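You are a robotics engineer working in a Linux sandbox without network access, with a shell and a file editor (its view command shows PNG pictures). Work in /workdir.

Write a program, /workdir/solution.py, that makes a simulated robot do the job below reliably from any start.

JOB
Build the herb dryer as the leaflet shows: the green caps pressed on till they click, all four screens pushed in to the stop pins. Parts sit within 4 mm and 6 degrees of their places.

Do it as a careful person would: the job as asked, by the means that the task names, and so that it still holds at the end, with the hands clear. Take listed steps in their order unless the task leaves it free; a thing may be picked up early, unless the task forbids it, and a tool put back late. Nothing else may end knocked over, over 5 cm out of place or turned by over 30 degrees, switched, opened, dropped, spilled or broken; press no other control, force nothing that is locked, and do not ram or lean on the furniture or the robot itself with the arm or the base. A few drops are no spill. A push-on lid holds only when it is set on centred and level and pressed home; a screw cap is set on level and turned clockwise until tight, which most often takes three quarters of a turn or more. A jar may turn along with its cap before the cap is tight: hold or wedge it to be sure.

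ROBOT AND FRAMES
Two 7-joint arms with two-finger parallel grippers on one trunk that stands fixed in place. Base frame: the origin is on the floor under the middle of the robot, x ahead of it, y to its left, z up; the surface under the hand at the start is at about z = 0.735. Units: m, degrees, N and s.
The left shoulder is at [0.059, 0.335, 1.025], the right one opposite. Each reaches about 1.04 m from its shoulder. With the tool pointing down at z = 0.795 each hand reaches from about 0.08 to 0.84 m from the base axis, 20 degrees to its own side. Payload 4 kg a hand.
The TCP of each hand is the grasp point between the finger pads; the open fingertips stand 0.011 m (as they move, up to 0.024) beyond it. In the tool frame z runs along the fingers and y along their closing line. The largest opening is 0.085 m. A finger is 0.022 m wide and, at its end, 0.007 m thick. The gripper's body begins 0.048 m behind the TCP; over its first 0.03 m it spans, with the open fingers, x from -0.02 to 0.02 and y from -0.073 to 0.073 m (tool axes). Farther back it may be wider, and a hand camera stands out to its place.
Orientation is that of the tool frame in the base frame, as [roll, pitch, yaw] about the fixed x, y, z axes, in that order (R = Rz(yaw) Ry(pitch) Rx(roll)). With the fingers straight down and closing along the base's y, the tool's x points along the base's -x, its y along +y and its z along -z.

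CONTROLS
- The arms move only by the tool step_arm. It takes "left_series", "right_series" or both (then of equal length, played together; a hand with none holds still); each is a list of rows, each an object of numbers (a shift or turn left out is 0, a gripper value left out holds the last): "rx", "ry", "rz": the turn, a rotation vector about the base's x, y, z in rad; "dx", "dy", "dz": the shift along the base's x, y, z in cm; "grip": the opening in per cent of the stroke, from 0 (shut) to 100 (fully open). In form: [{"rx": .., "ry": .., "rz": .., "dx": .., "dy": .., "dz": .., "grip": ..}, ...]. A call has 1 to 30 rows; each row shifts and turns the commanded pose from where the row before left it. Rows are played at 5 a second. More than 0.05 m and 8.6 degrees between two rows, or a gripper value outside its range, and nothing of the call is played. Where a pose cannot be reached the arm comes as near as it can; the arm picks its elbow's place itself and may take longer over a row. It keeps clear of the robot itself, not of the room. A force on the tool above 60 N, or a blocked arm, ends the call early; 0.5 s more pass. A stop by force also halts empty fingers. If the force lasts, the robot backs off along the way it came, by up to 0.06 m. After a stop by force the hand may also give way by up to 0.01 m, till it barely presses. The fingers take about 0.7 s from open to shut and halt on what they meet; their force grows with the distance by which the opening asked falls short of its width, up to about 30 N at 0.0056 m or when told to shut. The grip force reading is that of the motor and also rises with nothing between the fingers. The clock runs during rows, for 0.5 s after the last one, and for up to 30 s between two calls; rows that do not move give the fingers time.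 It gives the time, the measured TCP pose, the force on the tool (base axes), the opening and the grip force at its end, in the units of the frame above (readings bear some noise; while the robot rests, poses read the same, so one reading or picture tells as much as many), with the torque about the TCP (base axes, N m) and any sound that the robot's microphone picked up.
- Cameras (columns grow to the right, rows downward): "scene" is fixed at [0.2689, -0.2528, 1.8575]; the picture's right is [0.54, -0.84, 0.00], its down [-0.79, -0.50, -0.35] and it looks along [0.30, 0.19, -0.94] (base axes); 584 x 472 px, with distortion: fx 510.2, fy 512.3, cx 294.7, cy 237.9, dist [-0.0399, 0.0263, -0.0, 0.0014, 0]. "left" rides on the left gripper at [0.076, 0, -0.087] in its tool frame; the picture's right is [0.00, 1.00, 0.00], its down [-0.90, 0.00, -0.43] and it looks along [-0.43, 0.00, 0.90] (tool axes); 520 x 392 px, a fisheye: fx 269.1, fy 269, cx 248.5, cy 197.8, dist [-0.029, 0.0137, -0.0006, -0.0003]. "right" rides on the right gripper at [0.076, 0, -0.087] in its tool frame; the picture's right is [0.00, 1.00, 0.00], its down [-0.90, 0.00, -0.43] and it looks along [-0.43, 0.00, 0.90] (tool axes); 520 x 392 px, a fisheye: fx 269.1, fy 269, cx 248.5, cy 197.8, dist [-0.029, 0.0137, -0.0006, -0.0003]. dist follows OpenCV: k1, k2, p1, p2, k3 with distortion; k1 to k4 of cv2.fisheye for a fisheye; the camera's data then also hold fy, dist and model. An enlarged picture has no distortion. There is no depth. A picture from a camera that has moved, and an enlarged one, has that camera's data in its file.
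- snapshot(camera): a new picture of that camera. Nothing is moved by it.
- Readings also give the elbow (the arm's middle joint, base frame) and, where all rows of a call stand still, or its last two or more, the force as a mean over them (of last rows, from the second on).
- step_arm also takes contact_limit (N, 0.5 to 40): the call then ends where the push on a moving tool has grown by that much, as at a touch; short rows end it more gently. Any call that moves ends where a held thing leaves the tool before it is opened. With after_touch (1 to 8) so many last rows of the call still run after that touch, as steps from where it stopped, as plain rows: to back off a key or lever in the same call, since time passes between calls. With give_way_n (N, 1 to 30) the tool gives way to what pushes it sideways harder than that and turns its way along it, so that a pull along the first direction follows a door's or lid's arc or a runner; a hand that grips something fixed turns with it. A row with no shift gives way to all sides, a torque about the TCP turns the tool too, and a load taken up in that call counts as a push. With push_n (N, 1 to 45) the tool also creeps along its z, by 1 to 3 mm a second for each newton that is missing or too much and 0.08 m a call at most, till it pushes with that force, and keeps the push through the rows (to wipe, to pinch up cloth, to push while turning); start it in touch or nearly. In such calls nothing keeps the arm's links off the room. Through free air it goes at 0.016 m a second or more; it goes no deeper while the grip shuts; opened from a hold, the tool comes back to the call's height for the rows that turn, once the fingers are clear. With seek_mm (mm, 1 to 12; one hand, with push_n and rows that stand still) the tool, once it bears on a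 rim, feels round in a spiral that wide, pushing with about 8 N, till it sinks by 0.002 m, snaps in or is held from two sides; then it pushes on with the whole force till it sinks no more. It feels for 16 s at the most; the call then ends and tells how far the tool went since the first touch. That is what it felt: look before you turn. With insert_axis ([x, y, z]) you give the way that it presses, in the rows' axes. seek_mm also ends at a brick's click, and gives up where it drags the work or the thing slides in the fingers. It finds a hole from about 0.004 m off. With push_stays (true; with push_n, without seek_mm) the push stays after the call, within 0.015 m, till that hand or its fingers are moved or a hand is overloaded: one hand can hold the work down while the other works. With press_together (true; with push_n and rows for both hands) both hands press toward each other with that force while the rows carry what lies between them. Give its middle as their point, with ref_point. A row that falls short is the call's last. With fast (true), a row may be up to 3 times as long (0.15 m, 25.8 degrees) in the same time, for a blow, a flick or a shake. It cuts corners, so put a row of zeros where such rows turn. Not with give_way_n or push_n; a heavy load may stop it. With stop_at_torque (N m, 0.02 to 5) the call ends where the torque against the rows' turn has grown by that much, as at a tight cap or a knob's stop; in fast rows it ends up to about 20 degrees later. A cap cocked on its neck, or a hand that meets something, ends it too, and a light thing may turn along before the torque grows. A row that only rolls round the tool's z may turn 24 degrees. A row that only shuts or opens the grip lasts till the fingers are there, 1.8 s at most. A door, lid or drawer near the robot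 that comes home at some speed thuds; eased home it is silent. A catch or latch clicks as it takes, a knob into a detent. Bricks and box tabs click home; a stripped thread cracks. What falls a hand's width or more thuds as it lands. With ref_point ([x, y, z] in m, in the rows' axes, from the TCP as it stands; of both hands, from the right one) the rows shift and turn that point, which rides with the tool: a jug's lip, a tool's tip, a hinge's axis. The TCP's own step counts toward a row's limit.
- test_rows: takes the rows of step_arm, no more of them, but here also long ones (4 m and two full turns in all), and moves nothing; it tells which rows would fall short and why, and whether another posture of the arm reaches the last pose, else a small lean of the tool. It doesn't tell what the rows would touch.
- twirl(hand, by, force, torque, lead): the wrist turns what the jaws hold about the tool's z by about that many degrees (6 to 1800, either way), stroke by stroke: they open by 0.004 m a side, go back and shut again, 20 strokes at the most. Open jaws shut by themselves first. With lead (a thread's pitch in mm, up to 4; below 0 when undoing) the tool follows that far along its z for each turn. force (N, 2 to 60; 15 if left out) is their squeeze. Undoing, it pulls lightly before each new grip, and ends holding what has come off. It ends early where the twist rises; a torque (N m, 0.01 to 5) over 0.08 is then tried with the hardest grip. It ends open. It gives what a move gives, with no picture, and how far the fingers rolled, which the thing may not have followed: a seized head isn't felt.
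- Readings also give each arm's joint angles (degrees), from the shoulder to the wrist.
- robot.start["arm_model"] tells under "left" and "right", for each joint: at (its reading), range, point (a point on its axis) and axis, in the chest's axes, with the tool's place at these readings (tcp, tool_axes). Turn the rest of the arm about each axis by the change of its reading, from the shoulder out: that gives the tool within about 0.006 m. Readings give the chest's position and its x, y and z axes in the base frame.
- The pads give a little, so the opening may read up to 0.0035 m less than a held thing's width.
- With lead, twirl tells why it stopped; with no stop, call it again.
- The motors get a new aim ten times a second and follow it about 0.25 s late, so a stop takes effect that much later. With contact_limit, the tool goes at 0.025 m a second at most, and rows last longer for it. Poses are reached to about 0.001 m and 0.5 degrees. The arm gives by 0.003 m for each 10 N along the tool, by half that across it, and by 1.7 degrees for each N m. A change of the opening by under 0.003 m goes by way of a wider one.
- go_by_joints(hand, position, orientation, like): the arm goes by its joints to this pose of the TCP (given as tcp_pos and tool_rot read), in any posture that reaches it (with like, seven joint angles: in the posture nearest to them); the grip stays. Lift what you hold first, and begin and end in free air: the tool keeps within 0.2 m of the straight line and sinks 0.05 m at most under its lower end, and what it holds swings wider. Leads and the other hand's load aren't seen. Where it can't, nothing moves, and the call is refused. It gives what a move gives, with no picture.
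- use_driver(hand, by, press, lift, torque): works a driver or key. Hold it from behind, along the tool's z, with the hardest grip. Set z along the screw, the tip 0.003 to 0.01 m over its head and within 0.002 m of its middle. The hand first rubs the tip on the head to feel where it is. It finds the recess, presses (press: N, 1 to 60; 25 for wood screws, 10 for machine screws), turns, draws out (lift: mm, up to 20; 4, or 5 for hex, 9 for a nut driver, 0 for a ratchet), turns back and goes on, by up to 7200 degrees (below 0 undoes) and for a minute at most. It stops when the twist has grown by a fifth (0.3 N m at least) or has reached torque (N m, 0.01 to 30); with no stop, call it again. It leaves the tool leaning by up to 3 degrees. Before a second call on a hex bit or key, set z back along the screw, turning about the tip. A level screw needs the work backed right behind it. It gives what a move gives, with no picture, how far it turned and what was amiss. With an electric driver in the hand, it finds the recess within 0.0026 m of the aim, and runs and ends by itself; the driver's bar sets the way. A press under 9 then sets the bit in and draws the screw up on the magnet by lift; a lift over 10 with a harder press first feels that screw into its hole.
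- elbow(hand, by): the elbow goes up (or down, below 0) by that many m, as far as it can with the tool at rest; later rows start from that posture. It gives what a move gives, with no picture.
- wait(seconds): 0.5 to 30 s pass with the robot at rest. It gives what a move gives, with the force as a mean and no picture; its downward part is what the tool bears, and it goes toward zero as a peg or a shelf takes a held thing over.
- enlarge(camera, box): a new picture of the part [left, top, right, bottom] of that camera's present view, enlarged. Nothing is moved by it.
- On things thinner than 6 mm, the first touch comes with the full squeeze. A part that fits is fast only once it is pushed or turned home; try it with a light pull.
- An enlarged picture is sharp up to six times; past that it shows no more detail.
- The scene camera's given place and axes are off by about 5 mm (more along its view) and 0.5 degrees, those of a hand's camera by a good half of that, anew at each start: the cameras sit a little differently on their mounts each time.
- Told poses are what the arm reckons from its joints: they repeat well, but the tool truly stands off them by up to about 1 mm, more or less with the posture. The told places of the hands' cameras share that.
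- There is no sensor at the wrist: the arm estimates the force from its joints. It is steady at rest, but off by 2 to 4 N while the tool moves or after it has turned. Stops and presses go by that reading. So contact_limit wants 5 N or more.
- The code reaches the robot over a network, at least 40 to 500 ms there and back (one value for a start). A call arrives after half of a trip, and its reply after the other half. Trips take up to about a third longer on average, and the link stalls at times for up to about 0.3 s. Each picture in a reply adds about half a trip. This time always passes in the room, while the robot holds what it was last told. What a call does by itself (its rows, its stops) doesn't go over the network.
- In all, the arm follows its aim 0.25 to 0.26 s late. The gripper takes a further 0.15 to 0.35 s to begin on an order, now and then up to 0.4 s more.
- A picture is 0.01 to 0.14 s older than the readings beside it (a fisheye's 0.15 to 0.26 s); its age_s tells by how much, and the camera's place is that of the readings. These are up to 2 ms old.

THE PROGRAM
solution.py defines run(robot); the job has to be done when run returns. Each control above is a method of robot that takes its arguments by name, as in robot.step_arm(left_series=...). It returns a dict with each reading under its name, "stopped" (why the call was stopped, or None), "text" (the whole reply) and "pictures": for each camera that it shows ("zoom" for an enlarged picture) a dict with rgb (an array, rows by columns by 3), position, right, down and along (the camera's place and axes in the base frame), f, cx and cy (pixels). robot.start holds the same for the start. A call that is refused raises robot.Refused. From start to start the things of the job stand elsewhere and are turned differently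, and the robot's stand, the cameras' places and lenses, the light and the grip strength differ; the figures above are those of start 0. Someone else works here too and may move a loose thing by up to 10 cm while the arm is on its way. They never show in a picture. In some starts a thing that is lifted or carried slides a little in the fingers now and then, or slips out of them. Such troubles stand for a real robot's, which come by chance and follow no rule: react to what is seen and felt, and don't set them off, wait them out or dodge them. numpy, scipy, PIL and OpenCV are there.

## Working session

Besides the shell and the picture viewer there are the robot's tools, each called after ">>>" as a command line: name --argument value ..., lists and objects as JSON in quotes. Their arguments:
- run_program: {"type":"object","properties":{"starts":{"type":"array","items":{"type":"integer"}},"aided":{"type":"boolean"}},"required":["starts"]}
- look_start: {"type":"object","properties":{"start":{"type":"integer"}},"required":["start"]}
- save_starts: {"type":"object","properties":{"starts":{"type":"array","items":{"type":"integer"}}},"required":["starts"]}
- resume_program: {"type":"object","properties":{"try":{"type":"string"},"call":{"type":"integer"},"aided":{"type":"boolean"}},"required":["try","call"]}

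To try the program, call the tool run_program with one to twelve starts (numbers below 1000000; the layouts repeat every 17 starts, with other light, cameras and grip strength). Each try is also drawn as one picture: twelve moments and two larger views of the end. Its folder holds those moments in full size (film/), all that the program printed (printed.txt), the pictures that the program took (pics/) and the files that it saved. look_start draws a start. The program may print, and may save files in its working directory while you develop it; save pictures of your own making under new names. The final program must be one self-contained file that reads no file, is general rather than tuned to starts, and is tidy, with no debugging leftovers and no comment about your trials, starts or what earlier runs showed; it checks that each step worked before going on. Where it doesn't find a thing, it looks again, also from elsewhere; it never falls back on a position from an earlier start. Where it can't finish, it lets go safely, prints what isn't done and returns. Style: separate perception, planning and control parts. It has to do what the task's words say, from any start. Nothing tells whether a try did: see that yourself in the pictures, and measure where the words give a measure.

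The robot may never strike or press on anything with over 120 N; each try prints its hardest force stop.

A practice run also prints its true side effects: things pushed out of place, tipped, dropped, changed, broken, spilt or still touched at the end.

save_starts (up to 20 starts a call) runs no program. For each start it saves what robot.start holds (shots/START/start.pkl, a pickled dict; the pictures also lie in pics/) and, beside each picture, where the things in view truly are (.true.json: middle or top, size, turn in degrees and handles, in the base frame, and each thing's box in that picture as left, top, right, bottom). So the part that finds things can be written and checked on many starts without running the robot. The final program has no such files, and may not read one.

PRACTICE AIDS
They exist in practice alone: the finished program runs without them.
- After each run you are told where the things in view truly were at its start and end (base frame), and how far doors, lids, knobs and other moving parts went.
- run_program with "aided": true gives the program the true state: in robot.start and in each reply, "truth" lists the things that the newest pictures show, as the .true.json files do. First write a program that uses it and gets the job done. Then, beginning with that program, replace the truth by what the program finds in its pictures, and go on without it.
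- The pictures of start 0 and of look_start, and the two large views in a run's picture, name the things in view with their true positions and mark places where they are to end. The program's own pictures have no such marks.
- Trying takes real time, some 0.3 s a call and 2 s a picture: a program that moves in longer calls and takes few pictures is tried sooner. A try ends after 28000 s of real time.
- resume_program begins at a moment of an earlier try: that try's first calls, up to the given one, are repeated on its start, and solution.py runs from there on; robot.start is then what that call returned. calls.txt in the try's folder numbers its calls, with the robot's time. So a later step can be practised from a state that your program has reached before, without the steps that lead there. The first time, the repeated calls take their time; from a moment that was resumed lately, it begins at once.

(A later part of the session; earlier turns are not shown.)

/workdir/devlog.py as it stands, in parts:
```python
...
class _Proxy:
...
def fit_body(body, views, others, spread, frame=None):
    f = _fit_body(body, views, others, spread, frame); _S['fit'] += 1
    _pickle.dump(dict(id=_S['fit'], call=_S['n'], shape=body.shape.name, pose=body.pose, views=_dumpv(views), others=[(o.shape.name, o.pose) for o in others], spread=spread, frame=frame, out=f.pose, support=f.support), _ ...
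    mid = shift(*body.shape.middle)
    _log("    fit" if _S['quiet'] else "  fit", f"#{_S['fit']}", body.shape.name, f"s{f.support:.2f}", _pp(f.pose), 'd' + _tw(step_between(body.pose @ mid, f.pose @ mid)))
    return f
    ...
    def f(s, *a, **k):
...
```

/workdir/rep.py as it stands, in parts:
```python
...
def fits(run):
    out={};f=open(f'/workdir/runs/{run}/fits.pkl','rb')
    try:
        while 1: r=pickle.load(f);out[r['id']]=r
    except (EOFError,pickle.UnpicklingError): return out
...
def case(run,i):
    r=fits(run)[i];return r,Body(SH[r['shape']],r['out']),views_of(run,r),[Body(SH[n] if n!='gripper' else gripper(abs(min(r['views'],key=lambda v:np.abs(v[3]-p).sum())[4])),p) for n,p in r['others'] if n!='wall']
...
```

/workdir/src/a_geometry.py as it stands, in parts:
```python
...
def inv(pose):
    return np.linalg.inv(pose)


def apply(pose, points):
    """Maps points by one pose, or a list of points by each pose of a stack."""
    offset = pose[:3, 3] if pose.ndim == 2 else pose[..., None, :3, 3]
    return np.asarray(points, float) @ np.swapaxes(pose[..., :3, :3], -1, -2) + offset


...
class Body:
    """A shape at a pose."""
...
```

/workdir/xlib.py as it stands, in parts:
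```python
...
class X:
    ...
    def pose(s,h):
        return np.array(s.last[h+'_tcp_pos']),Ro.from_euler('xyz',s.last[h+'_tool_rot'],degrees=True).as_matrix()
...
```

View /tmp/o.png

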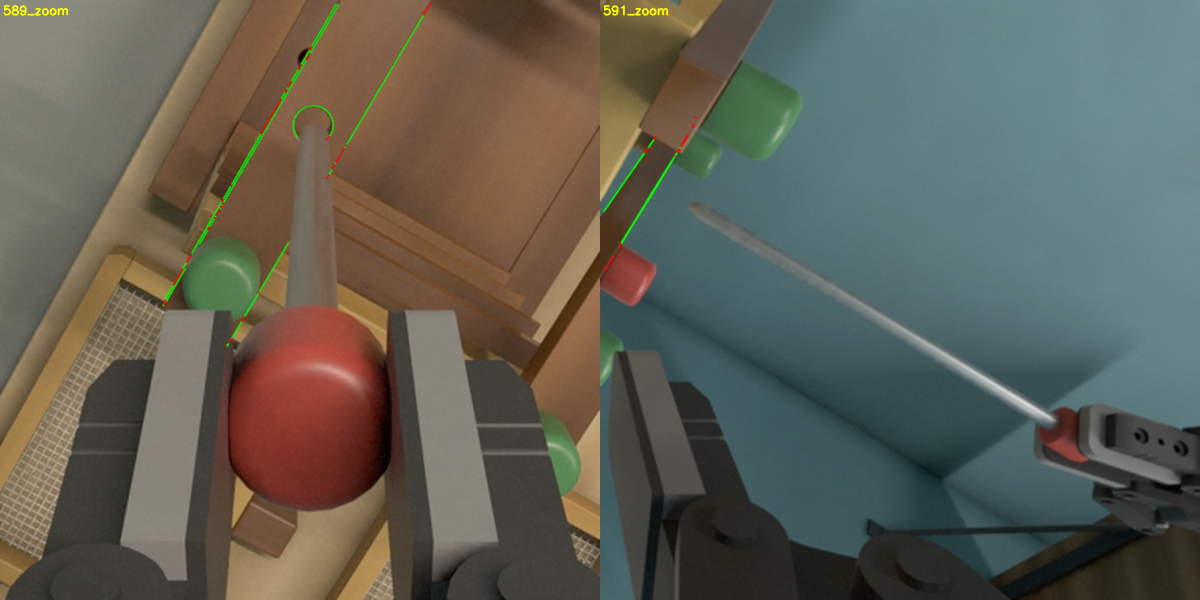

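```bash
cd /workdir && cat > t16.py <<'E'
from rep import *
out={}
for run in ('015_start5','015_start2'):
    F=fits(run)
    for i,r in F.items():
        if np.isclose(r['spread'][0],0.0025) and np.isclose(r['spread'][2],0.00005) and (i%2 or i in(274,)) and not (run=='015_start5' and i>300):
            _,b,V,O=case(run,i);f=fit_body(Body(b.shape,r['pose']),V,O,r['spread'],r['frame'])
            w,U=np.linalg.eigh(f.information[:2,:2]*1e-6);p=r['frame'][:3,3];m=(apply(f.pose@inv(r['pose']),p)-p)@r['frame'][:3,:2]@U*1000
            out.setdefault(r['shape'],[]).append(f"{i}:s{f.support*100:.0f},{w[0]:.0f}/{w[1]:.0f},{abs(m[0]):.1f}")
for k,v in out.items(): print(k,*v)
E
python3 t16.py
```

```text
Traceback (most recent call last):
  File "/workdir/t16.py", line 7, in <module>
    _,b,V,O=case(run,i);f=fit_body(Body(b.shape,r['pose']),V,O,r['spread'],r['frame'])
            ~~~~^^^^^^^
  File "/workdir/rep.py", line 24, in case
    r=fits(run)[i];return r,Body(SH[r['shape']],r['out']),views_of(run,r),[Body(SH[n] if n!='gripper' else gripper(abs(min(r['views'],key=lambda v:np.abs(v[3]-p).sum())[4])),p) for n,p in r['others'] if n!='wall']
                                                          ~~~~~~~~^^^^^^^
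  File "/workdir/rep.py", line 20, in views_of
    rgb=cv2.imread(picfile(run,tag))[...,::-1]
                   ~~~~~~~^^^^^^^^^
  File "/workdir/rep.py", line 16, in picfile
    def picfile(run,tag): return f'/workdir/runs/{run}/pics/{tag}.png' if tag.startswith('000_') else picmap(run)[int(tag.split('_')[0])]
                                                                                                      ~~~~~~~~~~~^^^^^^^^^^^^^^^^^^^^^^^^
KeyError: 941
```

```bash
cd /workdir && sed -i "s/_S\['n'\] += 1; _log(\"REFUSED\"/_log(\"REFUSED\"/" devlog.py && sed -i "s/and not (run/and r['call']<900 and not (run/" t16.py && python3 t16.py; grep -h REFUSED runs/015_*/log.txt | python3 -c "
import sys,re
for l in sys.stdin: print(re.sub(r'(\d\.\d\d)\d+',r'\1',l))"
```

```text
base 35:s94,1165/2113,0.5 39:s96,1022/2229,0.0 45:s97,139/630,0.1 51:s91,330/720,0.1 55:s90,367/583,0.1 61:s94,202/405,0.0 261:s87,519/2490,0.5 51:s93,568/679,0.1 55:s94,621/689,0.1 61:s95,301/375,0.1 69:s94,225/3532,0.9 73:s92,192/3340,0.1 79:s91,40/548,0.1 293:s99,415/2460,0.1 297:s99,410/2460,0.1 327:s97,173/2002,0.1 331:s97,178/1990,0.0
side frame 73:s54,5/51,0.1 79:s88,646/1888,0.1 85:s88,13/1004,0.2 93:s87,28/271,0.5 95:s88,238/1004,0.2 109:s81,204/1832,0.1 113:s70,18/89,0.3 121:s80,113/1190,0.7 127:s73,42/210,0.1 129:s79,63/504,0.4 163:s69,157/697,0.4 185:s67,293/667,0.7 193:s88,345/494,0.4 215:s99,270/739,0.1 237:s74,19/252,0.6 91:s92,566/2168,0.3 95:s90,58/325,0.1 103:s78,167/546,0.1 109:s91,91/540,0.4 111:s88,143/633,0.5 163:s83,427/1789,0.9 167:s89,8/550,0.1 175:s73,396/1663,0.6 181:s96,37/269,0.0 183:s76,91/641,0.2 203:s97,154/187,0.8 225:s98,157/218,0.6 247:s94,111/1219,0.9 269:s92,42/603,0.8 351:s0,0/0,0.0 353:s79,33/227,0.3 359:s0,0/0,0.0 361:s81,33/236,0.3 369:s73,51/120,1.8 371:s81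,68/384,0.2 381:s85,105/436,1.0 383:s97,316/3659,1.4 389:s86,104/469,0.1 391:s97,9/1354,0.6 399:s84,110/397,0.5 401:s91,594/848,0.1 413:s76,41/130,1.3 415:s89,30/1538,1.0 421:s83,26/175,0.2 423:s86,33/1679,0.1 431:s86,35/331,0.1 433:s71,76/91,0.3
top rail 249:s97,23/842,0.9 253:s86,112/1518,0.5 267:s96,34/964,0.3 274:s82,60/979,0.2 275:s85,1/681,2.4 279:s75,44/890,0.1 285:s88,1/744,0.7 291:s80,39/882,3.7 297:s88,1/762,0.8 281:s0,0/0,0.0 285:s96,165/3986,0.2 303:s0,0/0,0.0 305:s92,88/1058,0.1 307:s76,71/288,1.3 315:s0,0/0,0.0 319:s97,203/4608,0.0 337:s0,0/0,0.0 339:s96,88/1048,0.1 341:s0,0/0,0.0
[901 1784s] REFUSED go_by_joints it found no way there; nothing moved {'hand': 'right', 'position': [0.57, -0.11, 1.14], 'orientation': [141.76, -53.97, 59.52], 'like': [3.87, 3.12, -27.95, 118.06, -80.36, -15.53, 97.77]} ([-58.9, -12.1, -40.2, 107.6, -7.9, 81.8, 110.3], [-32.7, 9.3, -18.8, 110.6, -36.8, 11.6, 122.8])

[932 1724s] REFUSED go_by_joints it found no way there; nothing moved {'hand': 'right', 'position': [0.60, 0.08, 1.10], 'orientation': [-160.76, -54.64, 2.57], 'like': [43.36, 22.56, -0.30, 93.87, -117.38, -16.92, 95.36]} ([46.3, -15.9, 58.0, 106.6, 13.3, 82.1, 98.8], [19.7, 33.9, -4.4, 69.9, -81.9, 24.4, 102.6])
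```

```bash
cd /workdir && wc -l src/*.py && cat src/a_geometry.py
```

```text
   386 src/a_geometry.py
   209 src/b_fit.py
   296 src/c_find.py
    91 src/d_kin.py
   363 src/e_plan.py
   152 src/f_arm.py
   230 src/g_steps.py
   461 src/h_job.py
  2188 total
"""Builds the herb dryer: side frames, top rails, caps, stop pins, then the four screens.

The file has five parts: geometry (poses and the shapes of the kit), perception (finding and
measuring parts in the hand cameras), planning (grasps, postures, free paths), control (moving
one arm) and the job itself. Poses are 4 x 4 matrices in the robot's base frame, lengths are in
metres and angles in degrees; only the tables of shapes are in millimetres.
"""
import functools
import itertools
import re
from collections import namedtuple

import cv2
import numpy as np
from scipy.optimize import least_squares
from scipy.sparse.csgraph import dijkstra
from scipy.spatial.transform import Rotation

# ======================================================================================
# Geometry
# ======================================================================================

MM = 0.001
UP = np.array([0.0, 0.0, 1.0])
LEVEL = np.eye(4)
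HANDS = ("left", "right")
TABLE_HEIGHT = 0.735


def norm(v):
    return np.linalg.norm(v, axis=-1)


def unit(v):
    return v / np.maximum(norm(v), 1e-12)[..., None]


def shift(x=0.0, y=0.0, z=0.0):
    pose = np.eye(4)
    pose[:3, 3] = x, y, z
    return pose


def turn(axes, degrees):
    pose = np.eye(4)
    pose[:3, :3] = Rotation.from_euler(axes, degrees, degrees=True).as_matrix()
    return pose


def inv(pose):
    return np.linalg.inv(pose)


def apply(pose, points):
    """Maps points by one pose, or a list of points by each pose of a stack."""
    offset = pose[:3, 3] if pose.ndim == 2 else pose[..., None, :3, 3]
    return np.asarray(points, float) @ np.swapaxes(pose[..., :3, :3], -1, -2) + offset


def from_twist(twist):
    """The pose for a shift and a rotation vector (rad), given as six numbers."""
    pose = shift(*twist[:3])
    pose[:3, :3] = Rotation.from_rotvec(twist[3:]).as_matrix()
    return pose


def to_twist(pose):
    return np.r_[pose[:3, 3], Rotation.from_matrix(pose[:3, :3]).as_rotvec()]


def step_between(start, end):
    """The shift and the rotation vector, in base axes, that lead from one pose to another."""
    spin = Rotation.from_matrix(end[:3, :3] @ start[:3, :3].T).as_rotvec()
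    return np.r_[end[:3, 3] - start[:3, 3], spin]


def stepped(pose, step):
    """The pose after such a step."""
    result = from_twist(step) @ pose
    result[:3, 3] = pose[:3, 3] + step[:3]
    return result


def angle_between(a, b):
    return np.degrees(np.arccos(np.clip(np.sum(unit(a) * unit(b), axis=-1), -1, 1)))


def heading(v):
    return np.degrees(np.arctan2(v[1], v[0]))


def roll_pitch_yaw(pose):
    yaw = heading(pose[:, 0])
    rest = turn("z", -yaw) @ pose
    return np.array([heading((rest[1, 1], -rest[1, 2])), heading((rest[0, 0], -rest[2, 0])), yaw])


def along(point, axis):
    """A pose at the point whose z runs along the axis."""
    tilt = angle_between(axis, UP)
    return shift(*point) @ turn("ZYZ", [heading(axis), tilt, -heading(axis)])


def ring(x, y, z, radius, count=48):
    a = np.linspace(0, 2 * np.pi, count + 1)
    return np.c_[x + radius * np.cos(a), y + radius * np.sin(a), np.full(count + 1, float(z))]


def rectangle(x0, x1, y0, y1, z):
    return [(x0, y0, z), (x1, y0, z), (x1, y1, z), (x0, y1, z), (x0, y0, z)]


def lathe(x, y, profile):
    """The vertices of a turned piece with the given (radius, height) profile."""
    return np.vstack([ring(x, y, z, radius) for radius, z in profile])


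def fillet(radius, z, size):
    """The profile of a rounded rim: an upper one for a size above 0, else a lower one."""
    return [(radius - abs(size) * (1 - np.cos(a)), z - size * (1 - np.sin(a)))
            for a in np.linspace(0, np.pi / 2, 6)]


class Shape:
    """A rigid form.

    Its volume is made of boxes (x0, x1, y0, y1, z0, z1) and upright rods (x, y, z0, z1, radius).
    It is recognised by sharp edges, by the outlines of round pieces and by the colours at points
    inside it. It can lie in the attitudes of `rests` and is the same after each of `twins`."""

    def __init__(self, name, boxes=(), rods=(), edges=(), rounds=(), colours=None, rests=(LEVEL,),
                 twins=(LEVEL,)):
        self.name, self.rests, self.twins = name, rests, np.asarray(twins)
        self.boxes = np.array(boxes, float).reshape(-1, 3, 2) * MM
        self.rods = np.array(rods, float).reshape(-1, 5) * MM
        segments = [pair for line in edges for pair in zip(line[:-1], line[1:])]
        self.segments = np.array(segments, float).reshape(-1, 2, 3) * MM
        self.rounds = [np.array(vertices, float) * MM for vertices in rounds]
        self.colours = {name: np.array(at, float) * MM for name, at in (colours or {}).items()}
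        bounds = np.array([*self.boxes, *[[(x - r, x + r), (y - r, y + r), (z0, z1)]
                                          for x, y, z0, z1, r in self.rods]])
        self.corners = np.array([corner for box in bounds for corner in itertools.product(*box)])
        self.low, self.high = self.corners.min(0), self.corners.max(0)
        self.middle, self.radius = (self.low + self.high) / 2, norm(self.high - self.low) / 2

    def surface(self):
        """Points on the volume's skin, closer together on small pieces."""
        def span(a, b):
            return np.linspace(a, b, int(np.ceil((b - a) / (10 * MM) + 0.5)) + 1)

        points = []
        for box in self.boxes:
            grid = np.stack(np.meshgrid(*[span(*ends) for ends in box]), -1).reshape(-1, 3)
            points.append(grid[np.isclose(grid[..., None], box).any((1, 2))])
        for x, y, z0, z1, radius in self.rods:
            count = max(12, int(2 * np.pi * radius / (10 * MM)))
            points += [ring(x, y, z, radius, count)[1:] for z in span(z0, z1)]
        return np.vstack(points)

    def lying(self, rest):
        """The pose in which it lies on the plane z = 0, with its middle over the origin."""
        x, y, _ = apply(rest, self.middle)
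        return shift(-x, -y, -apply(rest, self.surface)[:, 2].min()) @ rest

    def distance(self, points):
        """The signed distance of each point from the volume."""
        gaps = [np.abs(points - box.mean(1)) - np.ptp(box, axis=1) / 2 for box in self.boxes]
        gaps += [np.c_[norm(points[:, :2] - (x, y)) - radius,
                       np.abs(points[:, 2] - (z0 + z1) / 2) - (z1 - z0) / 2]
                 for x, y, z0, z1, radius in self.rods]
        return np.min([norm(np.maximum(g, 0)) + np.minimum(g.max(1), 0) for g in gaps], axis=0)

    def hides(self, points, eye, own=False, skin=0.25 * MM):
        """Tells for each point whether its line of sight to the eye runs through the volume.
        The shape's own points are not hidden by the piece that they lie in."""
        ray = eye - points + 1e-12
        crossings = []
        for box in self.boxes:
            t = (box + (skin, -skin) - points[..., None]) / ray[..., None]
            crossings.append((t.min(2).max(1), t.max(2).min(1)))
        for x, y, z0, z1, radius in self.rods:
            t = (np.array([z0 + skin, z1 - skin]) - points[:, 2:]) / ray[:, 2:]
            offset, speed = points[:, :2] - (x, y), norm(ray[:, :2])
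            nearest = -np.sum(offset * ray[:, :2], axis=1) / speed ** 2
            miss = norm(offset + nearest[:, None] * ray[:, :2])
            half = np.sqrt(np.maximum((radius - skin) ** 2 - miss ** 2, 0)) / speed
            crossings.append((np.maximum(t.min(1), nearest - half),
                              np.minimum(t.max(1), nearest + half)))
        return np.any([((enter if own else leave) > 0) & (enter < leave) & (leave < 1)
                       for enter, leave in crossings], axis=0)

    def outline(self, eye):
        """The line segments that can show as edges from the eye."""
        segments = [self.segments]
        for vertices in self.rounds:
            local = apply(inv(along(eye, vertices.mean(0) - eye)), vertices)
            flat = (1000 * local[:, :2] / local[:, 2:]).astype(np.float32)
            corners = vertices[cv2.convexHull(flat, returnPoints=False)[:, 0]]
            segments.append(np.stack([corners, np.roll(corners, -1, axis=0)], axis=1))
        return np.vstack(segments)


class Body:
    """A shape at a pose."""

    def __init__(self, shape, pose):
        self.shape, self.pose = shape, pose

    @property
    def middle(self):
        return apply(self.pose, self.shape.middle)

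    @property
    def surface(self):
        return apply(self.pose, self.shape.surface)

    def distance(self, points, horizon):
        """The signed distance of each point from the body, up to the horizon."""
        local = apply(inv(self.pose), points)
        near = np.all((local > self.shape.low - horizon) & (local < self.shape.high + horizon), -1)
        distances = np.full(near.shape, float(horizon))
        if near.any():
            distances[near] = np.minimum(self.shape.distance(local[near]), horizon)
        return distances

    def nearest_twin(self, pose):
        """Of all poses that look like the given one, that which is nearest to the body's own."""
        if self.shape.twins is ROUND:
            relative = inv(self.pose) @ pose
            return self.pose @ along(relative[:3, 3], relative[:3, 2])
        return max(pose @ self.shape.twins, key=lambda twin: np.trace(inv(self.pose) @ twin))

    def is_near(self, pose, mm, degrees):
        twin = self.nearest_twin(pose)
        return (norm(apply(twin, self.shape.middle) - self.middle) < mm * MM
                and norm(step_between(self.pose, twin)[3:]) < np.radians(degrees))

    def hides(self, points, eye, own=False):
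        return self.shape.hides(apply(inv(self.pose), points), apply(inv(self.pose), eye), own)

    def edge_points(self, eye, spacing, within=None, most=1200):
        """Evenly spaced points on the edges that face the eye, and the edges' directions.
        `within` tells which points are wanted at all."""
        ends = apply(self.pose, self.shape.outline(apply(inv(self.pose), eye)))
        runs = ends[:, 1] - ends[:, 0]
        spans = np.r_[0, np.cumsum(norm(np.cross(runs, unit(ends.mean(1) - eye))) + 1e-9)]
        place = np.interp(np.arange(0.3 * MM, spans[-1], spacing), spans, np.arange(len(spans)))
        index = place.astype(int)
        points = ends[index, 0] + (place - index)[:, None] * runs[index]
        chosen = np.flatnonzero(within(points)) if within else np.arange(len(points))
        chosen = chosen[::len(chosen) // most + 1]
        chosen = chosen[~self.hides(points[chosen], eye, own=True)]
        return points[chosen], unit(runs[index[chosen]])


def bodies_near(bodies, points, horizon):
    """Those of the bodies that come within the horizon of the points' bounding box."""
    coordinates = np.ascontiguousarray(points.reshape(-1, 3).T)
    low, high = coordinates.min(1) - horizon, coordinates.max(1) + horizon
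    corners = [apply(body.pose, body.shape.corners) for body in bodies]
    return [body for body, at in zip(bodies, corners)
            if np.all(at.min(0) < high) and np.all(at.max(0) > low)]


ROUND = np.array([turn("z", angle) for angle in range(0, 360, 15)])


# The base's frame lies in the middle of its top face, with x from the label to the pin holes.
BASE = Shape(
    "base", boxes=[(-78, 78, -110, 110, -26, 0)],
    edges=[rectangle(-78, 78, -110, 110, 0), rectangle(-61, 61, 76, 86, 0),
           rectangle(-61, 61, -86, -76, 0), ring(48, 35, 0, 5), ring(48, -35, 0, 5)],
    colours={"brown": list(itertools.product((-70, 0, 70), (-100, -50, 0, 50, 100), (-1,)))})
SLOT_DEPTH = 18 * MM
DRYER = Shape("whole dryer", boxes=[(-80, 78, -110, 110, 0, 180)])

# The work board with its holders, the table and the walls are given in the base's frame.
BOARD = Shape("work board", boxes=[(-210, 90, -400, 400, -35, -26)])
HOLDERS = Shape("holders", boxes=[(-41, 61, y - 5, y + 5, -26, -7) for y in (-350, -330, 330, 350)]
                + [(-119, -91, y - 14, y + 14, -26, 19) for y in (-340, 340)])
TABLE = Shape("table", boxes=[(-250, 550, -570, 630, -200, -35)])
WALLS = Shape("walls", boxes=[(-1000, 550, 615, 900, -200, 1200), (540, 800, -900, 900, -200, 1200)])
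TRUNK = Shape("trunk", boxes=[(-150, 150, -450, 450, 600, 750)],
              rods=[(-50, 0, 700, 2000, 50), (59, -335, 700, 1080, 55), (59, 335, 700, 1080, 55)])
LINK = Shape("link", rods=[(0, 0, -50, 370, 60)])

# The leaflet stands on the middle of its lower edge and leans back.
LEAFLET = Shape(
    "leaflet", boxes=[(0, 30, -210, 210, 0, 300)], rests=[turn("y", 30)],
    edges=[[(0, -210, 150), (0, -210, 0), (0, 210, 0), (0, 210, 150)]],
    colours={"white": [(0, y, z) for y in range(-200, 201, 50) for z in (8, 20)]})

# A side frame stands on its origin, with the runners toward its +y.
RUNNER_TOPS = (27.5, 59.5, 91.5, 123.5)
FRAME = Shape(
    "side frame",
    boxes=[(-60, 60, -4.5, 4.5, 0, 29), (-60, 60, -4.5, 4.5, 143, 164.7),
           (-60, -38.2, -4.5, 4.5, 0, 164.7), (38.2, 60, -4.5, 4.5, 0, 164.7)]
    + [(-x, x, 4, 13.5, z - 6, z - drop) for z in RUNNER_TOPS for x, drop in ((60, 3), (52, 0))],
    rods=[(x, 0, 164, 186, 4) for x in (-48.2, 48.2)],
    edges=[[(-x, y, z0), (-x, y, z1), (x, y, z1), (x, y, z0), (-x, y, z0)]
           for y in (-4.45, 4.45) for x, z0, z1 in ((60, 0, 164.7), (38.2, 29, 143))]
    + [[(x, -4.5, z), (x, 4.5, z)] for x in (-60, 60) for z in (0, 164.7)]
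    + [rectangle(-60, 60, 4.5, 13.5, z - 6) for z in RUNNER_TOPS]
    + [[(-60, 13.5, z - 6), (-60, 13.5, z - 3), (-52, 13.5, z), (52, 13.5, z), (60, 13.5, z - 3),
        (60, 13.5, z - 6)] for z in RUNNER_TOPS]
    + [[(-60, 13.5, z - 3), (-60, 4.5, z - 3), (-52, 4.5, z), (52, 4.5, z), (60, 4.5, z - 3),
        (60, 13.5, z - 3)] for z in RUNNER_TOPS]
    + [ring(x, 0, 187, 2.5) for x in (-48.2, 48.2)],
    rounds=[lathe(x, 0, [(4, 164.8), (4, 184.7), (2.5, 187)]) for x in (-48.2, 48.2)],
    colours={"yellow": [(x, 0, z) for x in (-49, 49) for z in (12, 40, 72, 104, 150)],
             "brown": [(0, 9, z - 3) for z in RUNNER_TOPS[1:]]},
    rests=[turn("x", 90), turn("x", -90)])

# A rail's origin is its middle; it runs along y.
RAIL = Shape(
    "top rail", boxes=[(-10, 10, -98, 98, -6, 6)],
    edges=[rectangle(-10, 10, -98, 98, z) for z in (-6, 6)]
    + [[(x, y, -6), (x, y, 6)] for x in (-10, 10) for y in (-98, 98)]
    + [ring(0, y, z, 5.1) for y in (-81, -35, 35, 81) for z in (-6, 6)],
    colours={"brown": [(0, y, 0) for y in (-92, -65, -50, -15, 15, 50, 65, 92)]},
    rests=[LEVEL, turn("y", 90)], twins=[LEVEL] + [turn(axis, 180) for axis in "xyz"])

# A cap's origin is its middle; its mouth faces -z.
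CAP = Shape(
    "green cap", rods=[(0, 0, -9, 9, 9.5)], edges=[ring(0, 0, -9, 4.8)],
    rounds=[lathe(0, 0, fillet(9.5, -9, -0.5) + fillet(9.5, 9, 2))],
    colours={"green": ring(0, 0, 0, 5.5, 6)[1:]},
    rests=[LEVEL, turn("y", 90), turn("y", 180)], twins=ROUND)

# A pin's origin is its tip.
PIN = Shape(
    "stop pin", rods=[(0, 0, 0, 176, 3.5), (0, 0, 175, 191, 9)],
    rounds=[lathe(0, 0, [(2, 0), (3.5, 3), (3.5, 175)]),
            lathe(0, 0, [(9, 175)] + fillet(9, 191, 2))],
    colours={"red": ring(0, 0, 183, 4, 4)[1:]}, rests=[turn("y", 88.2)], twins=ROUND)

# A screen's origin is the middle of its underside; the handle points along -x.
SCREEN_RIM = [(-50, -72), (-42, -75), (42, -75), (50, -72), (50, 72), (42, 75), (-42, 75),
              (-50, 72), (-50, -72)]
SCREEN = Shape(
    "screen",
    boxes=[(-50, -41, -72, 72, 0, 16), (41, 50, -72, 72, 0, 16), (-43, 43, -75, -66, 0, 16),
           (-43, 43, 66, 75, 0, 16), (-43, 43, -68, 68, 0, 2), (-74, -49, -8.5, 8.5, 0, 16)],
    edges=[[(x, y, z) for x, y in SCREEN_RIM] for z in (0, 16)]
    + [rectangle(-41, 41, -66, 66, 16)],
    rounds=[np.vstack([lathe(x, y, fillet(1.5, 0, -1.5) + fillet(1.5, 16, 1.5))[::3]
                       for x in (-72.5, -51.5) for y in (-7, 7)])],
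    colours={"yellow": [(x, y, 8) for x in (-45.5, 45.5) for y in (-55, -25, 25, 55)]
             + [(x, y, 8) for x in (-25, 25) for y in (-70.5, 70.5)], "brown": [(-62, 0, 8)]},
    rests=[LEVEL, turn("x", 180), turn("y", 90)])

KIT = {FRAME: 2, PIN: 2, SCREEN: 4, RAIL: 2, CAP: 4}
IN_HOLDERS = {
    FRAME: [shift(0.01, 0, -0.026) @ turn("z", yaw) @ shift(y=-0.34) for yaw in (0, 180)],
    PIN: [shift(-0.105, y, -0.026) for y in (-0.34, 0.34)]}

# The hand camera in the tool frame, and the line of sight that passes well clear of the fingers.
CAMERA = shift(0.076, 0, -0.0865) @ turn("YZ", [-25.5, 90])
SIGHT = CAMERA @ turn("x", 13)


def fingertip(gap):
    """How far the fingertips stand beyond the TCP at this opening."""
    return np.sqrt(0.05715 ** 2 - (gap / 2 - 0.005) ** 2) - 0.033


@functools.lru_cache(maxsize=None)
def gripper_shape(gap_mm):
    """The hand with its cameras and the wrist, in the tool frame."""
    half, tip = gap_mm / 2, fingertip(gap_mm * MM) / MM
    finger = [(11, half, half + 7, tip - 38, tip), (11, half + 6, half + 14, tip - 38, tip - 6),
              (18, half, half + 31, tip - 52, tip - 32),
              (19, min(half, 14), max(half + 32, 56), -50, tip - 50)]
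    return Shape(
        "gripper",
        boxes=[(-x, x, *sorted((side * y0, side * y1)), z0, z1)
               for side in (-1, 1) for x, y0, y1, z0, z1 in finger]
        + [(-20, 20, -73, 73, -95, -48), (60, 98, -15, 15, -116, -76), (35, 62, -8, 8, -125, -100),
           (35, 80, -48, 48, -162, -128), (-57, -32, -15, 15, -120, -77)],
        rods=[(0, 0, -270, -88, 38)])


def gripper(gap):
    return gripper_shape(int(round(np.clip(gap / MM, 0, 85))))
```

```bash
cd /workdir && cat src/h_job.py
```

```text
def unlike(views, target, degrees):
    """A penalty for directions that lie within so many degrees of an earlier view."""
    return lambda directions: sum(
        np.maximum(degrees - angle_between(directions, view.eye - target), 0) / 3 for view in views)


class Job:
    ATTEMPTS = 5
    LOOKOUTS = [(-0.03, 0.13), (-0.03, 0.44), (-0.03, -0.13), (-0.03, -0.44)]
    FURTHER_LOOKOUTS = [(0.15, -0.3), (-0.16, -0.28), (0.12, 0.0), (0.15, 0.3), (-0.16, 0.28)]
    NUDGES = [(0, 0), (0, 0), (0, 0.5), (0, -0.5), (0.8, 0), (-0.8, 0), (0, 1), (0, -1)]

    def __init__(self, robot):
        self.arms = [Arm(robot, hand) for hand in HANDS]
        self.arms[0].other, self.arms[1].other = reversed(self.arms)
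        self.parked = set()
        self.place = self.planner = None
        self.steps = []

    def run(self):
        self.get_bearings()
        self.steps = assembly_steps(self.place.base)
        self.assemble(survey_first=True)
        self.check_assembly()
        self.assemble(survey_first=False)

    def assemble(self, survey_first):
        """Works through the open steps. After a setback it looks over the whole table again."""
        while steps := self.open_steps():
            step = max(steps, key=lambda step: any(map(step.is_entered, self.place.loose)))
            try:
                if survey_first:
                    self.free_hands()
                    self.survey([Body(one.shape, one.before_seat(distance)) for one in steps
                                 for distance in [0] + [gate.distance for gate in one.gates()]])
                    survey_first = False
                else:
                    self.fit_part(step)
            except Setback as setback:
                print(f"{step.name}: {setback}")
                step.setbacks, survey_first = step.setbacks + 1, True
                if step.setbacks >= self.ATTEMPTS:
                    raise Setback(f"the {step.name} could not be fitted") from None

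    def open_steps(self):
        """The steps that may be done now: the next one, or those of all caps that are still off."""
        steps = [step for step in self.steps if step.part is None]
        return [step for step in steps if step is steps[0] or step.shape is steps[0].shape is CAP]

    def check_assembly(self):
        """Looks over the finished dryer and reopens the steps whose parts seem to have moved."""
        views, dryer = [], Body(DRYER, self.place.base.pose)
        for _ in range(3):
            views = self.look_closely(dryer, dryer.surface, views, np.array([-1, 0, 0.8]), 30)
        self.place.line_up([[view] for view in views], [self.place.base], dryer.middle, [])
        seen = [Body(step.shape, step.part.pose) for step in self.steps]
        moved = [step for step, part in zip(self.steps, seen)
                 if not (self.refit(part, views, leeway(2, 1), part.middle) and step.is_seated(part))]
        for step in moved:
            self.place.fitted.remove(step.part)
            self.place.loose.append(step.part)
            step.part = None

    def stand_clear(self):
        """Empties the hands and takes them away from the work."""
        for action in [self.free_hands] + [functools.partial(self.park, arm) for arm in self.arms]:
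            try:
                if self.planner:
                    action()
            except Setback as setback:
                print(f"While standing clear: {setback}")

    # ---- getting about

    def swing(self, arm, goal):
        """Takes the arm to a posture by a free path; by another one if the robot refuses it."""
        for tries_left in reversed(range(4)):
            try:
                for posture in self.planner.route(arm, goal):
                    arm.swing_to(posture)
                return
            except Refusal:
                if not tries_left or arm.kinematics.is_refused(goal):
                    raise

    def park(self, arm):
        if arm not in self.parked:
            self.swing(arm, self.planner.parking[arm])
            self.parked.add(arm)

    def travel(self, arm, goal):
        self.park(arm.other)
        self.parked.discard(arm)
        self.swing(arm, goal)

    def arm_for(self, point):
        """The arm on the point's side; near the middle, the one that is already at work."""
        return min(self.arms, key=lambda arm: abs(arm.kinematics.shoulder[1] - point[1])
                   + 0.2 * (arm in self.parked))

    # ---- looking

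    def get_bearings(self):
        """Finds the base, calibrates both cameras on it and makes the arms agree on its place."""
        self.set_base(self.find_base())
        poses = []
        for arm in self.arms:
            poses.append(self.calibrate(arm))
            self.set_base(stepped(poses[0], step_between(poses[0], poses[-1]) / 2))
        for arm, pose in zip(self.arms, poses):
            arm.bias = shift(*self.place.base.pose[:3, 3] - pose[:3, 3])

    def set_base(self, pose):
        self.place = Workplace(pose)
        self.planner = Planner(self.place, self.arms)

    def find_base(self):
        for rise in range(3):
            for arm in self.arms:
                if rise:
                    arm.slide_to(shift(-0.05, 0, 0.05) @ arm.pose)
                view = arm.wide_view() if rise else arm.view_of(arm.first_picture)
                if (pose := find_base(view, TABLE_HEIGHT)) is not None:
                    return pose
        raise Setback("the dryer's base is nowhere to be seen")

    def calibrate(self, arm):
        """Looks at the base from several sides to find how the camera sits on the hand."""
        base, views = self.place.base, []
        top = apply(base.pose, BASE.segments[:12, 0])

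        def dislike(directions, tools):
            turns = [angle_between(tools[:, :3, 0], view.hand.pose[:3, 0]) for view in views]
            slant = (12, 38, 25, 38)[len(views) % 4]
            return (np.abs(angle_between(directions, UP) - slant) / 8
                    + unlike(views, base.middle, 35)(directions)
                    + sum(np.maximum(75 - turned, 0) / 12 for turned in turns))

        while len(views) < 10:
            self.travel(arm, self.planner.viewpoint(arm, top, 0.28, dislike, base))
            views += arm.close_views(top)
            if len(views) >= 4 and (found := calibrate_camera(base, views, self.place.bodies(base))):
                arm.mount, pose = found
                return pose
        raise Setback(f"the {arm.hand} camera does not show the base clearly")

    def survey(self, guesses):
        """Looks over the table, from more places if need be, and finds all loose parts."""
        views = []
        for lookouts in (self.LOOKOUTS, self.FURTHER_LOOKOUTS):
            spots = apply(self.place.top_of(self.place.board), np.c_[lookouts, [0] * len(lookouts)])
            for spot in sorted(spots, key=lambda spot: self.arm_for(spot) in self.parked):
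                views.append(self.overlook(self.arm_for(spot), spot))
            if not self.place.leaflet:
                self.place.find_leaflet(views)
            self.place.find_loose_parts(views, self.place.parts_in_holders() + guesses)
            if not self.place.missing():
                return

    def overlook(self, arm, spot):
        def dislike(directions, tools):
            return (angle_between(directions, np.array([-0.15, 0, 1])) / 8
                    + angle_between(tools[:, :3, 0], np.array([-1, 0, 0])) / 30)

        self.travel(arm, self.planner.viewpoint(arm, spot[None] + 0.2 * UP, 0.22, dislike))
        if arm.gap < 0.08:
            arm.set_gap(0.085)
        return arm.wide_view()

    def look_closely(self, part, points, views, wish, slant):
        """One more close view of a part, unlike the earlier ones, at about that slant to `wish`."""
        arm = self.arm_for(part.middle)

        def dislike(directions, _):
            return (np.abs(angle_between(directions, wish) - slant) / 15
                    + unlike(views, part.middle, 1.2 * slant + 10)(directions))

        distance = 0.18 + 0.8 * part.shape.radius
        self.travel(arm, self.planner.viewpoint(arm, points, distance, dislike, part))
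        return [*views, *arm.close_views(points)]

    def inspect_loose(self, part):
        views = []
        for _ in range(2):
            views = self.look_closely(part, part.surface, views, UP, 22)
        found = self.place.measure_loose(part, views)
        if found and part.shape is CAP and abs(part.pose[2, 2]) < 0.8:
            if mouth_evidence(part, views, self.place.bodies(part)) < 0.5:
                end = -np.sign(part.pose[0, 2]) * part.pose[:3, 2]
                views = self.look_closely(part, part.surface, views, end + 0.8 * UP, 0)
                found = self.place.measure_loose(part, views)
        if not found:
            raise Setback(f"the {part.shape.name} is not where it was")

    def inspect(self, part, step):
        """Measures a part that is not yet fitted, in the dryer or wherever it lies."""
        if step.is_entered(part):
            views, wish = [], step.direction + 0.6 * UP
            for _ in range(3):
                views = self.look_closely(part, self.with_margin(part), views, wish, 40)
            if self.measure_entered(part, step, [[view] for view in views]):
                return
        self.inspect_loose(part)

    @staticmethod
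    def with_margin(part):
        return np.vstack([part.surface, ring(*part.middle - 0.01 * UP, 0.035, 8)])

    def measure_entered(self, part, step, outlooks, hands=()):
        """Measures a part against its guides. Tells whether two outlooks or more show both."""
        mark = apply(part.pose, step.mark)
        trims = self.place.line_up(outlooks, step.guides, mark, list(hands))
        outlooks = [views for views, trim in zip(outlooks, trims) if trim is not None]
        return len(outlooks) > 1 and self.refit(part, sum(outlooks, []), leeway(2, 1), mark, hands)

    def refit(self, body, views, spread, centre, hands=()):
        """Corrects a body's pose from new views, if it shows in them."""
        others = [*hands, *self.place.bodies(body)]
        fit = fit_body(body, views, others, spread, shift(*centre))
        found = (fit.support > 0.75
                 or is_recognised(Body(body.shape, fit.pose), fit.support, views, others))
        if found:
            body.pose = fit.pose
        return found

    def measure_load(self, arm, views):
        """Finds how the part sits between the pads, where it may have slid or turned."""
        others = [arm.body, *self.place.bodies(arm.load)]
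        near, far = (fit_body(arm.load, views, others, spread, arm.pose)
                     for spread in (leeway((1.5, 1, 1.5), (0.5, 1.5, 0.5)),
                                    leeway((7, 1, 7), (1, 9, 1))))
        fit = far if far.support > near.support + 0.08 else near
        if fit.support < 0.4:
            raise Setback(f"the {arm.load.shape.name} does not sit in the fingers as it should")
        arm.load.pose = fit.pose

    # ---- handling

    def fit_part(self, step):
        """Moves a part, as often as it takes, till it is known to sit in a place of its kind."""
        part = self.choose_part(step)
        for _ in range(6):
            self.inspect(part, step)
            if step.is_seated(part):
                self.accept(part, step)
            else:
                self.advance(part, step)
            if part in self.place.fitted + step.misfits:
                return
        raise Setback(f"the {part.shape.name} does not come to sit in its place")

    def accept(self, part, step):
        part.pose, step.part = step.resting_pose(part), part
        self.place.loose.remove(part)
        self.place.fitted.append(part)

    def advance(self, part, step):
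        """Makes one move with a part: to its seat, or to where a better grasp can take it."""
        if step.is_entered(part):
            goal = Station(self.planner, part, part.pose, -step.offset(part))
            move = self.planner.transfer(goal, goal, self.planner.holds(part.shape))
            if move is None:
                raise Setback(f"no hand gets at the {part.shape.name}")
            self.pick(part, move, np.zeros(3))
        else:
            upright = part.shape in IN_HOLDERS and part.pose[2, 2] > 0.9
            source = Station(self.planner, part, part.pose, UP * (0.07 if upright else 0.045))
            goal = Station(self.planner, part, step.seat(), step.way)
            move = self.planner.next_transfer(part, source, goal)
            self.pick(part, move, source.way)
            self.travel(move.arm, move.place.away)
        if move.station is not goal:
            self.lay_down(move.arm, move.place)
        elif part.shape is CAP:
            self.leave_cap(move.arm, step, move.place)
        else:
            self.leave_part(move.arm, step, move.place)

    def choose_part(self, step):
        """The part that is easiest to bring to the seat, from the seat's own side if possible."""
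        def effort(part):
            needed = step_between(part.pose, part.nearest_twin(step.seat()))
            tries = sum(norm(spot - part.middle) < 15 * MM for spot in step.tried_spots)
            return (not step.is_entered(part), norm(needed[:3]) + 0.2 * norm(needed[3:])
                    + 0.15 * tries + 0.35 * np.sign(step.side * needed[1]))

        parts = [part for part in self.place.loose
                 if part.shape is step.shape and part not in step.misfits]
        if not parts:
            step.misfits.clear()
            raise Setback(f"no {step.shape.name} that fits is in sight")
        part = min(parts, key=effort)
        step.tried_spots.append(part.middle)
        return part

    def pick(self, part, move, way):
        arm = move.arm
        part.pose = move.pick.pose
        self.park(arm.other)
        arm.set_gap(move.pick.opening)
        self.travel(arm, move.pick.outside)
        if not self.refit(part, arm.close_views(part.surface), Workplace.FLAT, part.middle):
            raise Setback(f"the {part.shape.name} is not where it was")
        tool = part.pose @ move.grasp.pose
        if not (arm.feel_to(tool @ shift(z=-0.6 * APPROACH), pace=6 * MM)
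                and arm.feel_to(tool, pace=4 * MM)):
            arm.slide_to(tool @ shift(z=-APPROACH))
            raise Setback(f"the hand met something on its way to the {part.shape.name}")
        arm.grab(part, move.grasp.width)
        arm.slide_to(shift(*way) @ tool, pace=6 * MM)
        self.measure_load(arm, arm.close_views(part.surface))

    def lay_down(self, arm, reach):
        self.measure_load(arm, arm.close_views(arm.load.surface))
        arm.feel_to(arm.tool_for(reach.pose))
        arm.let_go(reach.opening)

    def free_hands(self):
        """Lays down what a hand still holds, or lets it go as low over the board as may be."""
        for arm, height in itertools.product(self.arms, (0, 0.008, 0.02, 0.04, 0.065)):
            if part := arm.load:
                grasp = arm.grasp()
                reaches = [stage.reach(arm, grasp, arm.joints)
                           for stage in self.planner.stages(part, height)]
                if reach := min(filter(None, reaches), key=lambda one: one.cost, default=None):
                    self.travel(arm, reach.away)
                    arm.feel_to(arm.tool_for(reach.pose))
                    arm.let_go(reach.opening)
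        if any(arm.load for arm in self.arms):
            raise Setback("there is no place to lay a part down")

    # ---- fitting

    def post_watcher(self, arm, step, reach):
        """Has the other hand look at the gates from aside. Gives the arms that watch them."""
        points = np.vstack([step.surroundings(gate, 6 * MM) for gate in step.gates()])
        ray = apply(arm.pose @ CAMERA, np.zeros(3)) - points.mean(0)

        def dislike(directions, _):
            return np.maximum(np.abs(angle_between(directions, ray) - 90) - 20, 0) / 6

        try:
            posture = self.planner.viewpoint(arm.other, points, 0.25, dislike, arm.load,
                                             [reach.outside, reach.inside, reach.away])
            self.parked.discard(arm.other)
            self.swing(arm.other, posture)
        except Setback:
            return [arm]
        return [arm, arm.other]

    def sight(self, watchers, step, gate, line_up=True):
        """Measures the held part and what it goes into, in the same pictures."""
        arm, near = watchers[0], step.surroundings(gate, 14 * MM)
        outlooks = [one.close_views(np.vstack([arm.load.surface, near]), near) for one in watchers]
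        if line_up:
            opening = apply(step.held_at(gate.distance), gate.lead).mean(0)
            trims = self.place.line_up(outlooks, gate.guides, opening, [arm.body])
            for one, trim in zip(watchers, trims):
                one.trim = one.trim if trim is None else trim @ one.trim
        self.measure_load(arm, sum((views for one, views in zip(watchers, outlooks)
                                    if one is arm or one.trim is not LEVEL), []))

    def pass_gate(self, watchers, step, gate):
        """Lines the held part up before an opening and puts it in a little."""
        arm = watchers[0]
        for nudge in self.NUDGES:
            for _ in range(3):
                self.sight(watchers, step, gate)
                waiting = step.held_at(gate.distance + step.standoff)
                if arm.load.is_near(waiting, 3, 1.5):
                    break
                arm.feel_to(arm.tool_for(waiting))
            aside = shift(*np.array(nudge) * MM)
            arm.feel_to(arm.tool_for(aside @ step.held_at(gate.distance + 3 * MM)), pace=4 * MM)
            before = arm.pose
            inside = aside @ step.held_at(gate.distance - step.probe)
            arm.feel_to(arm.tool_for(inside), pace=step.probe / 5)
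            self.sight(watchers, step, gate, line_up=False)
            if step.distance_left(arm.load, gate) < gate.distance - 0.55 * step.probe:
                return
            arm.slide_to(shift(*(step.standoff - 3 * MM) * step.direction) @ before, pace=4 * MM)
        raise Setback(f"the {step.shape.name} does not go in")

    def insert(self, arm, step, reach):
        """Takes the held part through its gates to the seat. Gives the arms that watch it."""
        start = arm.pose
        try:
            watchers = self.post_watcher(arm, step, reach)
            ahead = [gate for gate in step.gates()
                     if step.distance_left(arm.load, gate) > gate.distance - 3 * MM]
            for number, gate in enumerate(ahead):
                if number:
                    arm.feel_to(arm.tool_for(step.held_at(gate.distance + step.standoff)), 5 * MM)
                self.pass_gate(watchers, step, gate)
            arm.feel_to(arm.tool_for(step.held_at(4 * MM)), pace=4 * MM)
            arm.feel_to(arm.tool_for(step.held_at(-step.push)), pace=MM)
        except Setback:
            back = (start[:3, 3] - arm.pose[:3, 3]) @ step.direction
            arm.feel_to(shift(*back * step.direction) @ arm.pose, limit=15)
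            raise
        return watchers

    def leave_part(self, arm, step, reach):
        part, watchers = arm.load, self.insert(arm, step, reach)
        arm.let_go(reach.opening)
        outlooks = [one.close_views(self.with_margin(part)) for one in watchers]
        if self.measure_entered(part, step, outlooks, [arm.body]) and step.is_seated(part):
            self.accept(part, step)

    def leave_cap(self, arm, step, reach):
        """A cap does not snap onto every dowel, so it is tried on one after the other."""
        cap = arm.load
        while not self.snap_on(arm, step, reach):
            step.misfits.append(cap)
            arm.slide_to(arm.tool_for(shift(*step.way) @ step.seat()), pace=5 * MM)
            others = [(one, Station(self.planner, cap, one.seat(), one.way)
                       .reach(arm, arm.grasp(), arm.joints))
                      for one in self.open_steps() if cap not in one.misfits]
            step, reach = min(((one, reach) for one, reach in others if reach),
                              key=lambda entry: norm(entry[0].offset(cap)), default=(None, None))
            if step is None:
                return self.free_hands()
            self.travel(arm, reach.away)
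        step.snapped = True
        arm.let_go(reach.opening)
        self.accept(cap, step)

    def snap_on(self, arm, step, reach):
        """Presses the held cap onto a dowel. Tells whether it clicked or else is fast, so that
        the frame comes along on a light pull."""
        clicks, frame = self.clicks(), step.frame.part
        watchers = self.insert(arm, step, reach)
        for pulls_left in (2, 1, 0):
            if self.clicks() == clicks:
                arm.slide_to(arm.tool_for(step.held_at(-9 * MM)), limit=16, pace=1.5 * MM)
            if self.clicks() > clicks or not pulls_left:
                return True
            arm.slide_to(shift(z=7 * MM) @ arm.pose, pace=3 * MM)
            views = sum((one.close_views(frame.surface) for one in watchers), [])
            low, high = (fit_body(Body(FRAME, shift(z=rise) @ frame.pose), views,
                                  [arm.body, *self.place.bodies(frame)], leeway(1, 0.5)).support
                         for rise in (0, 6 * MM))
            if low > high - 0.05:
                return False

    def clicks(self):
        return sum(arm.clicks for arm in self.arms)


def run(robot):
    job = Job(robot)
    try:
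        job.run()
        outcome = "The herb dryer is built."
    except Setback as setback:
        left = ", ".join(step.name for step in job.steps if step.part is None) or "everything"
        outcome = f"Stopped because {setback}. Not done: {left}."
    job.stand_clear()
    print(outcome)
```

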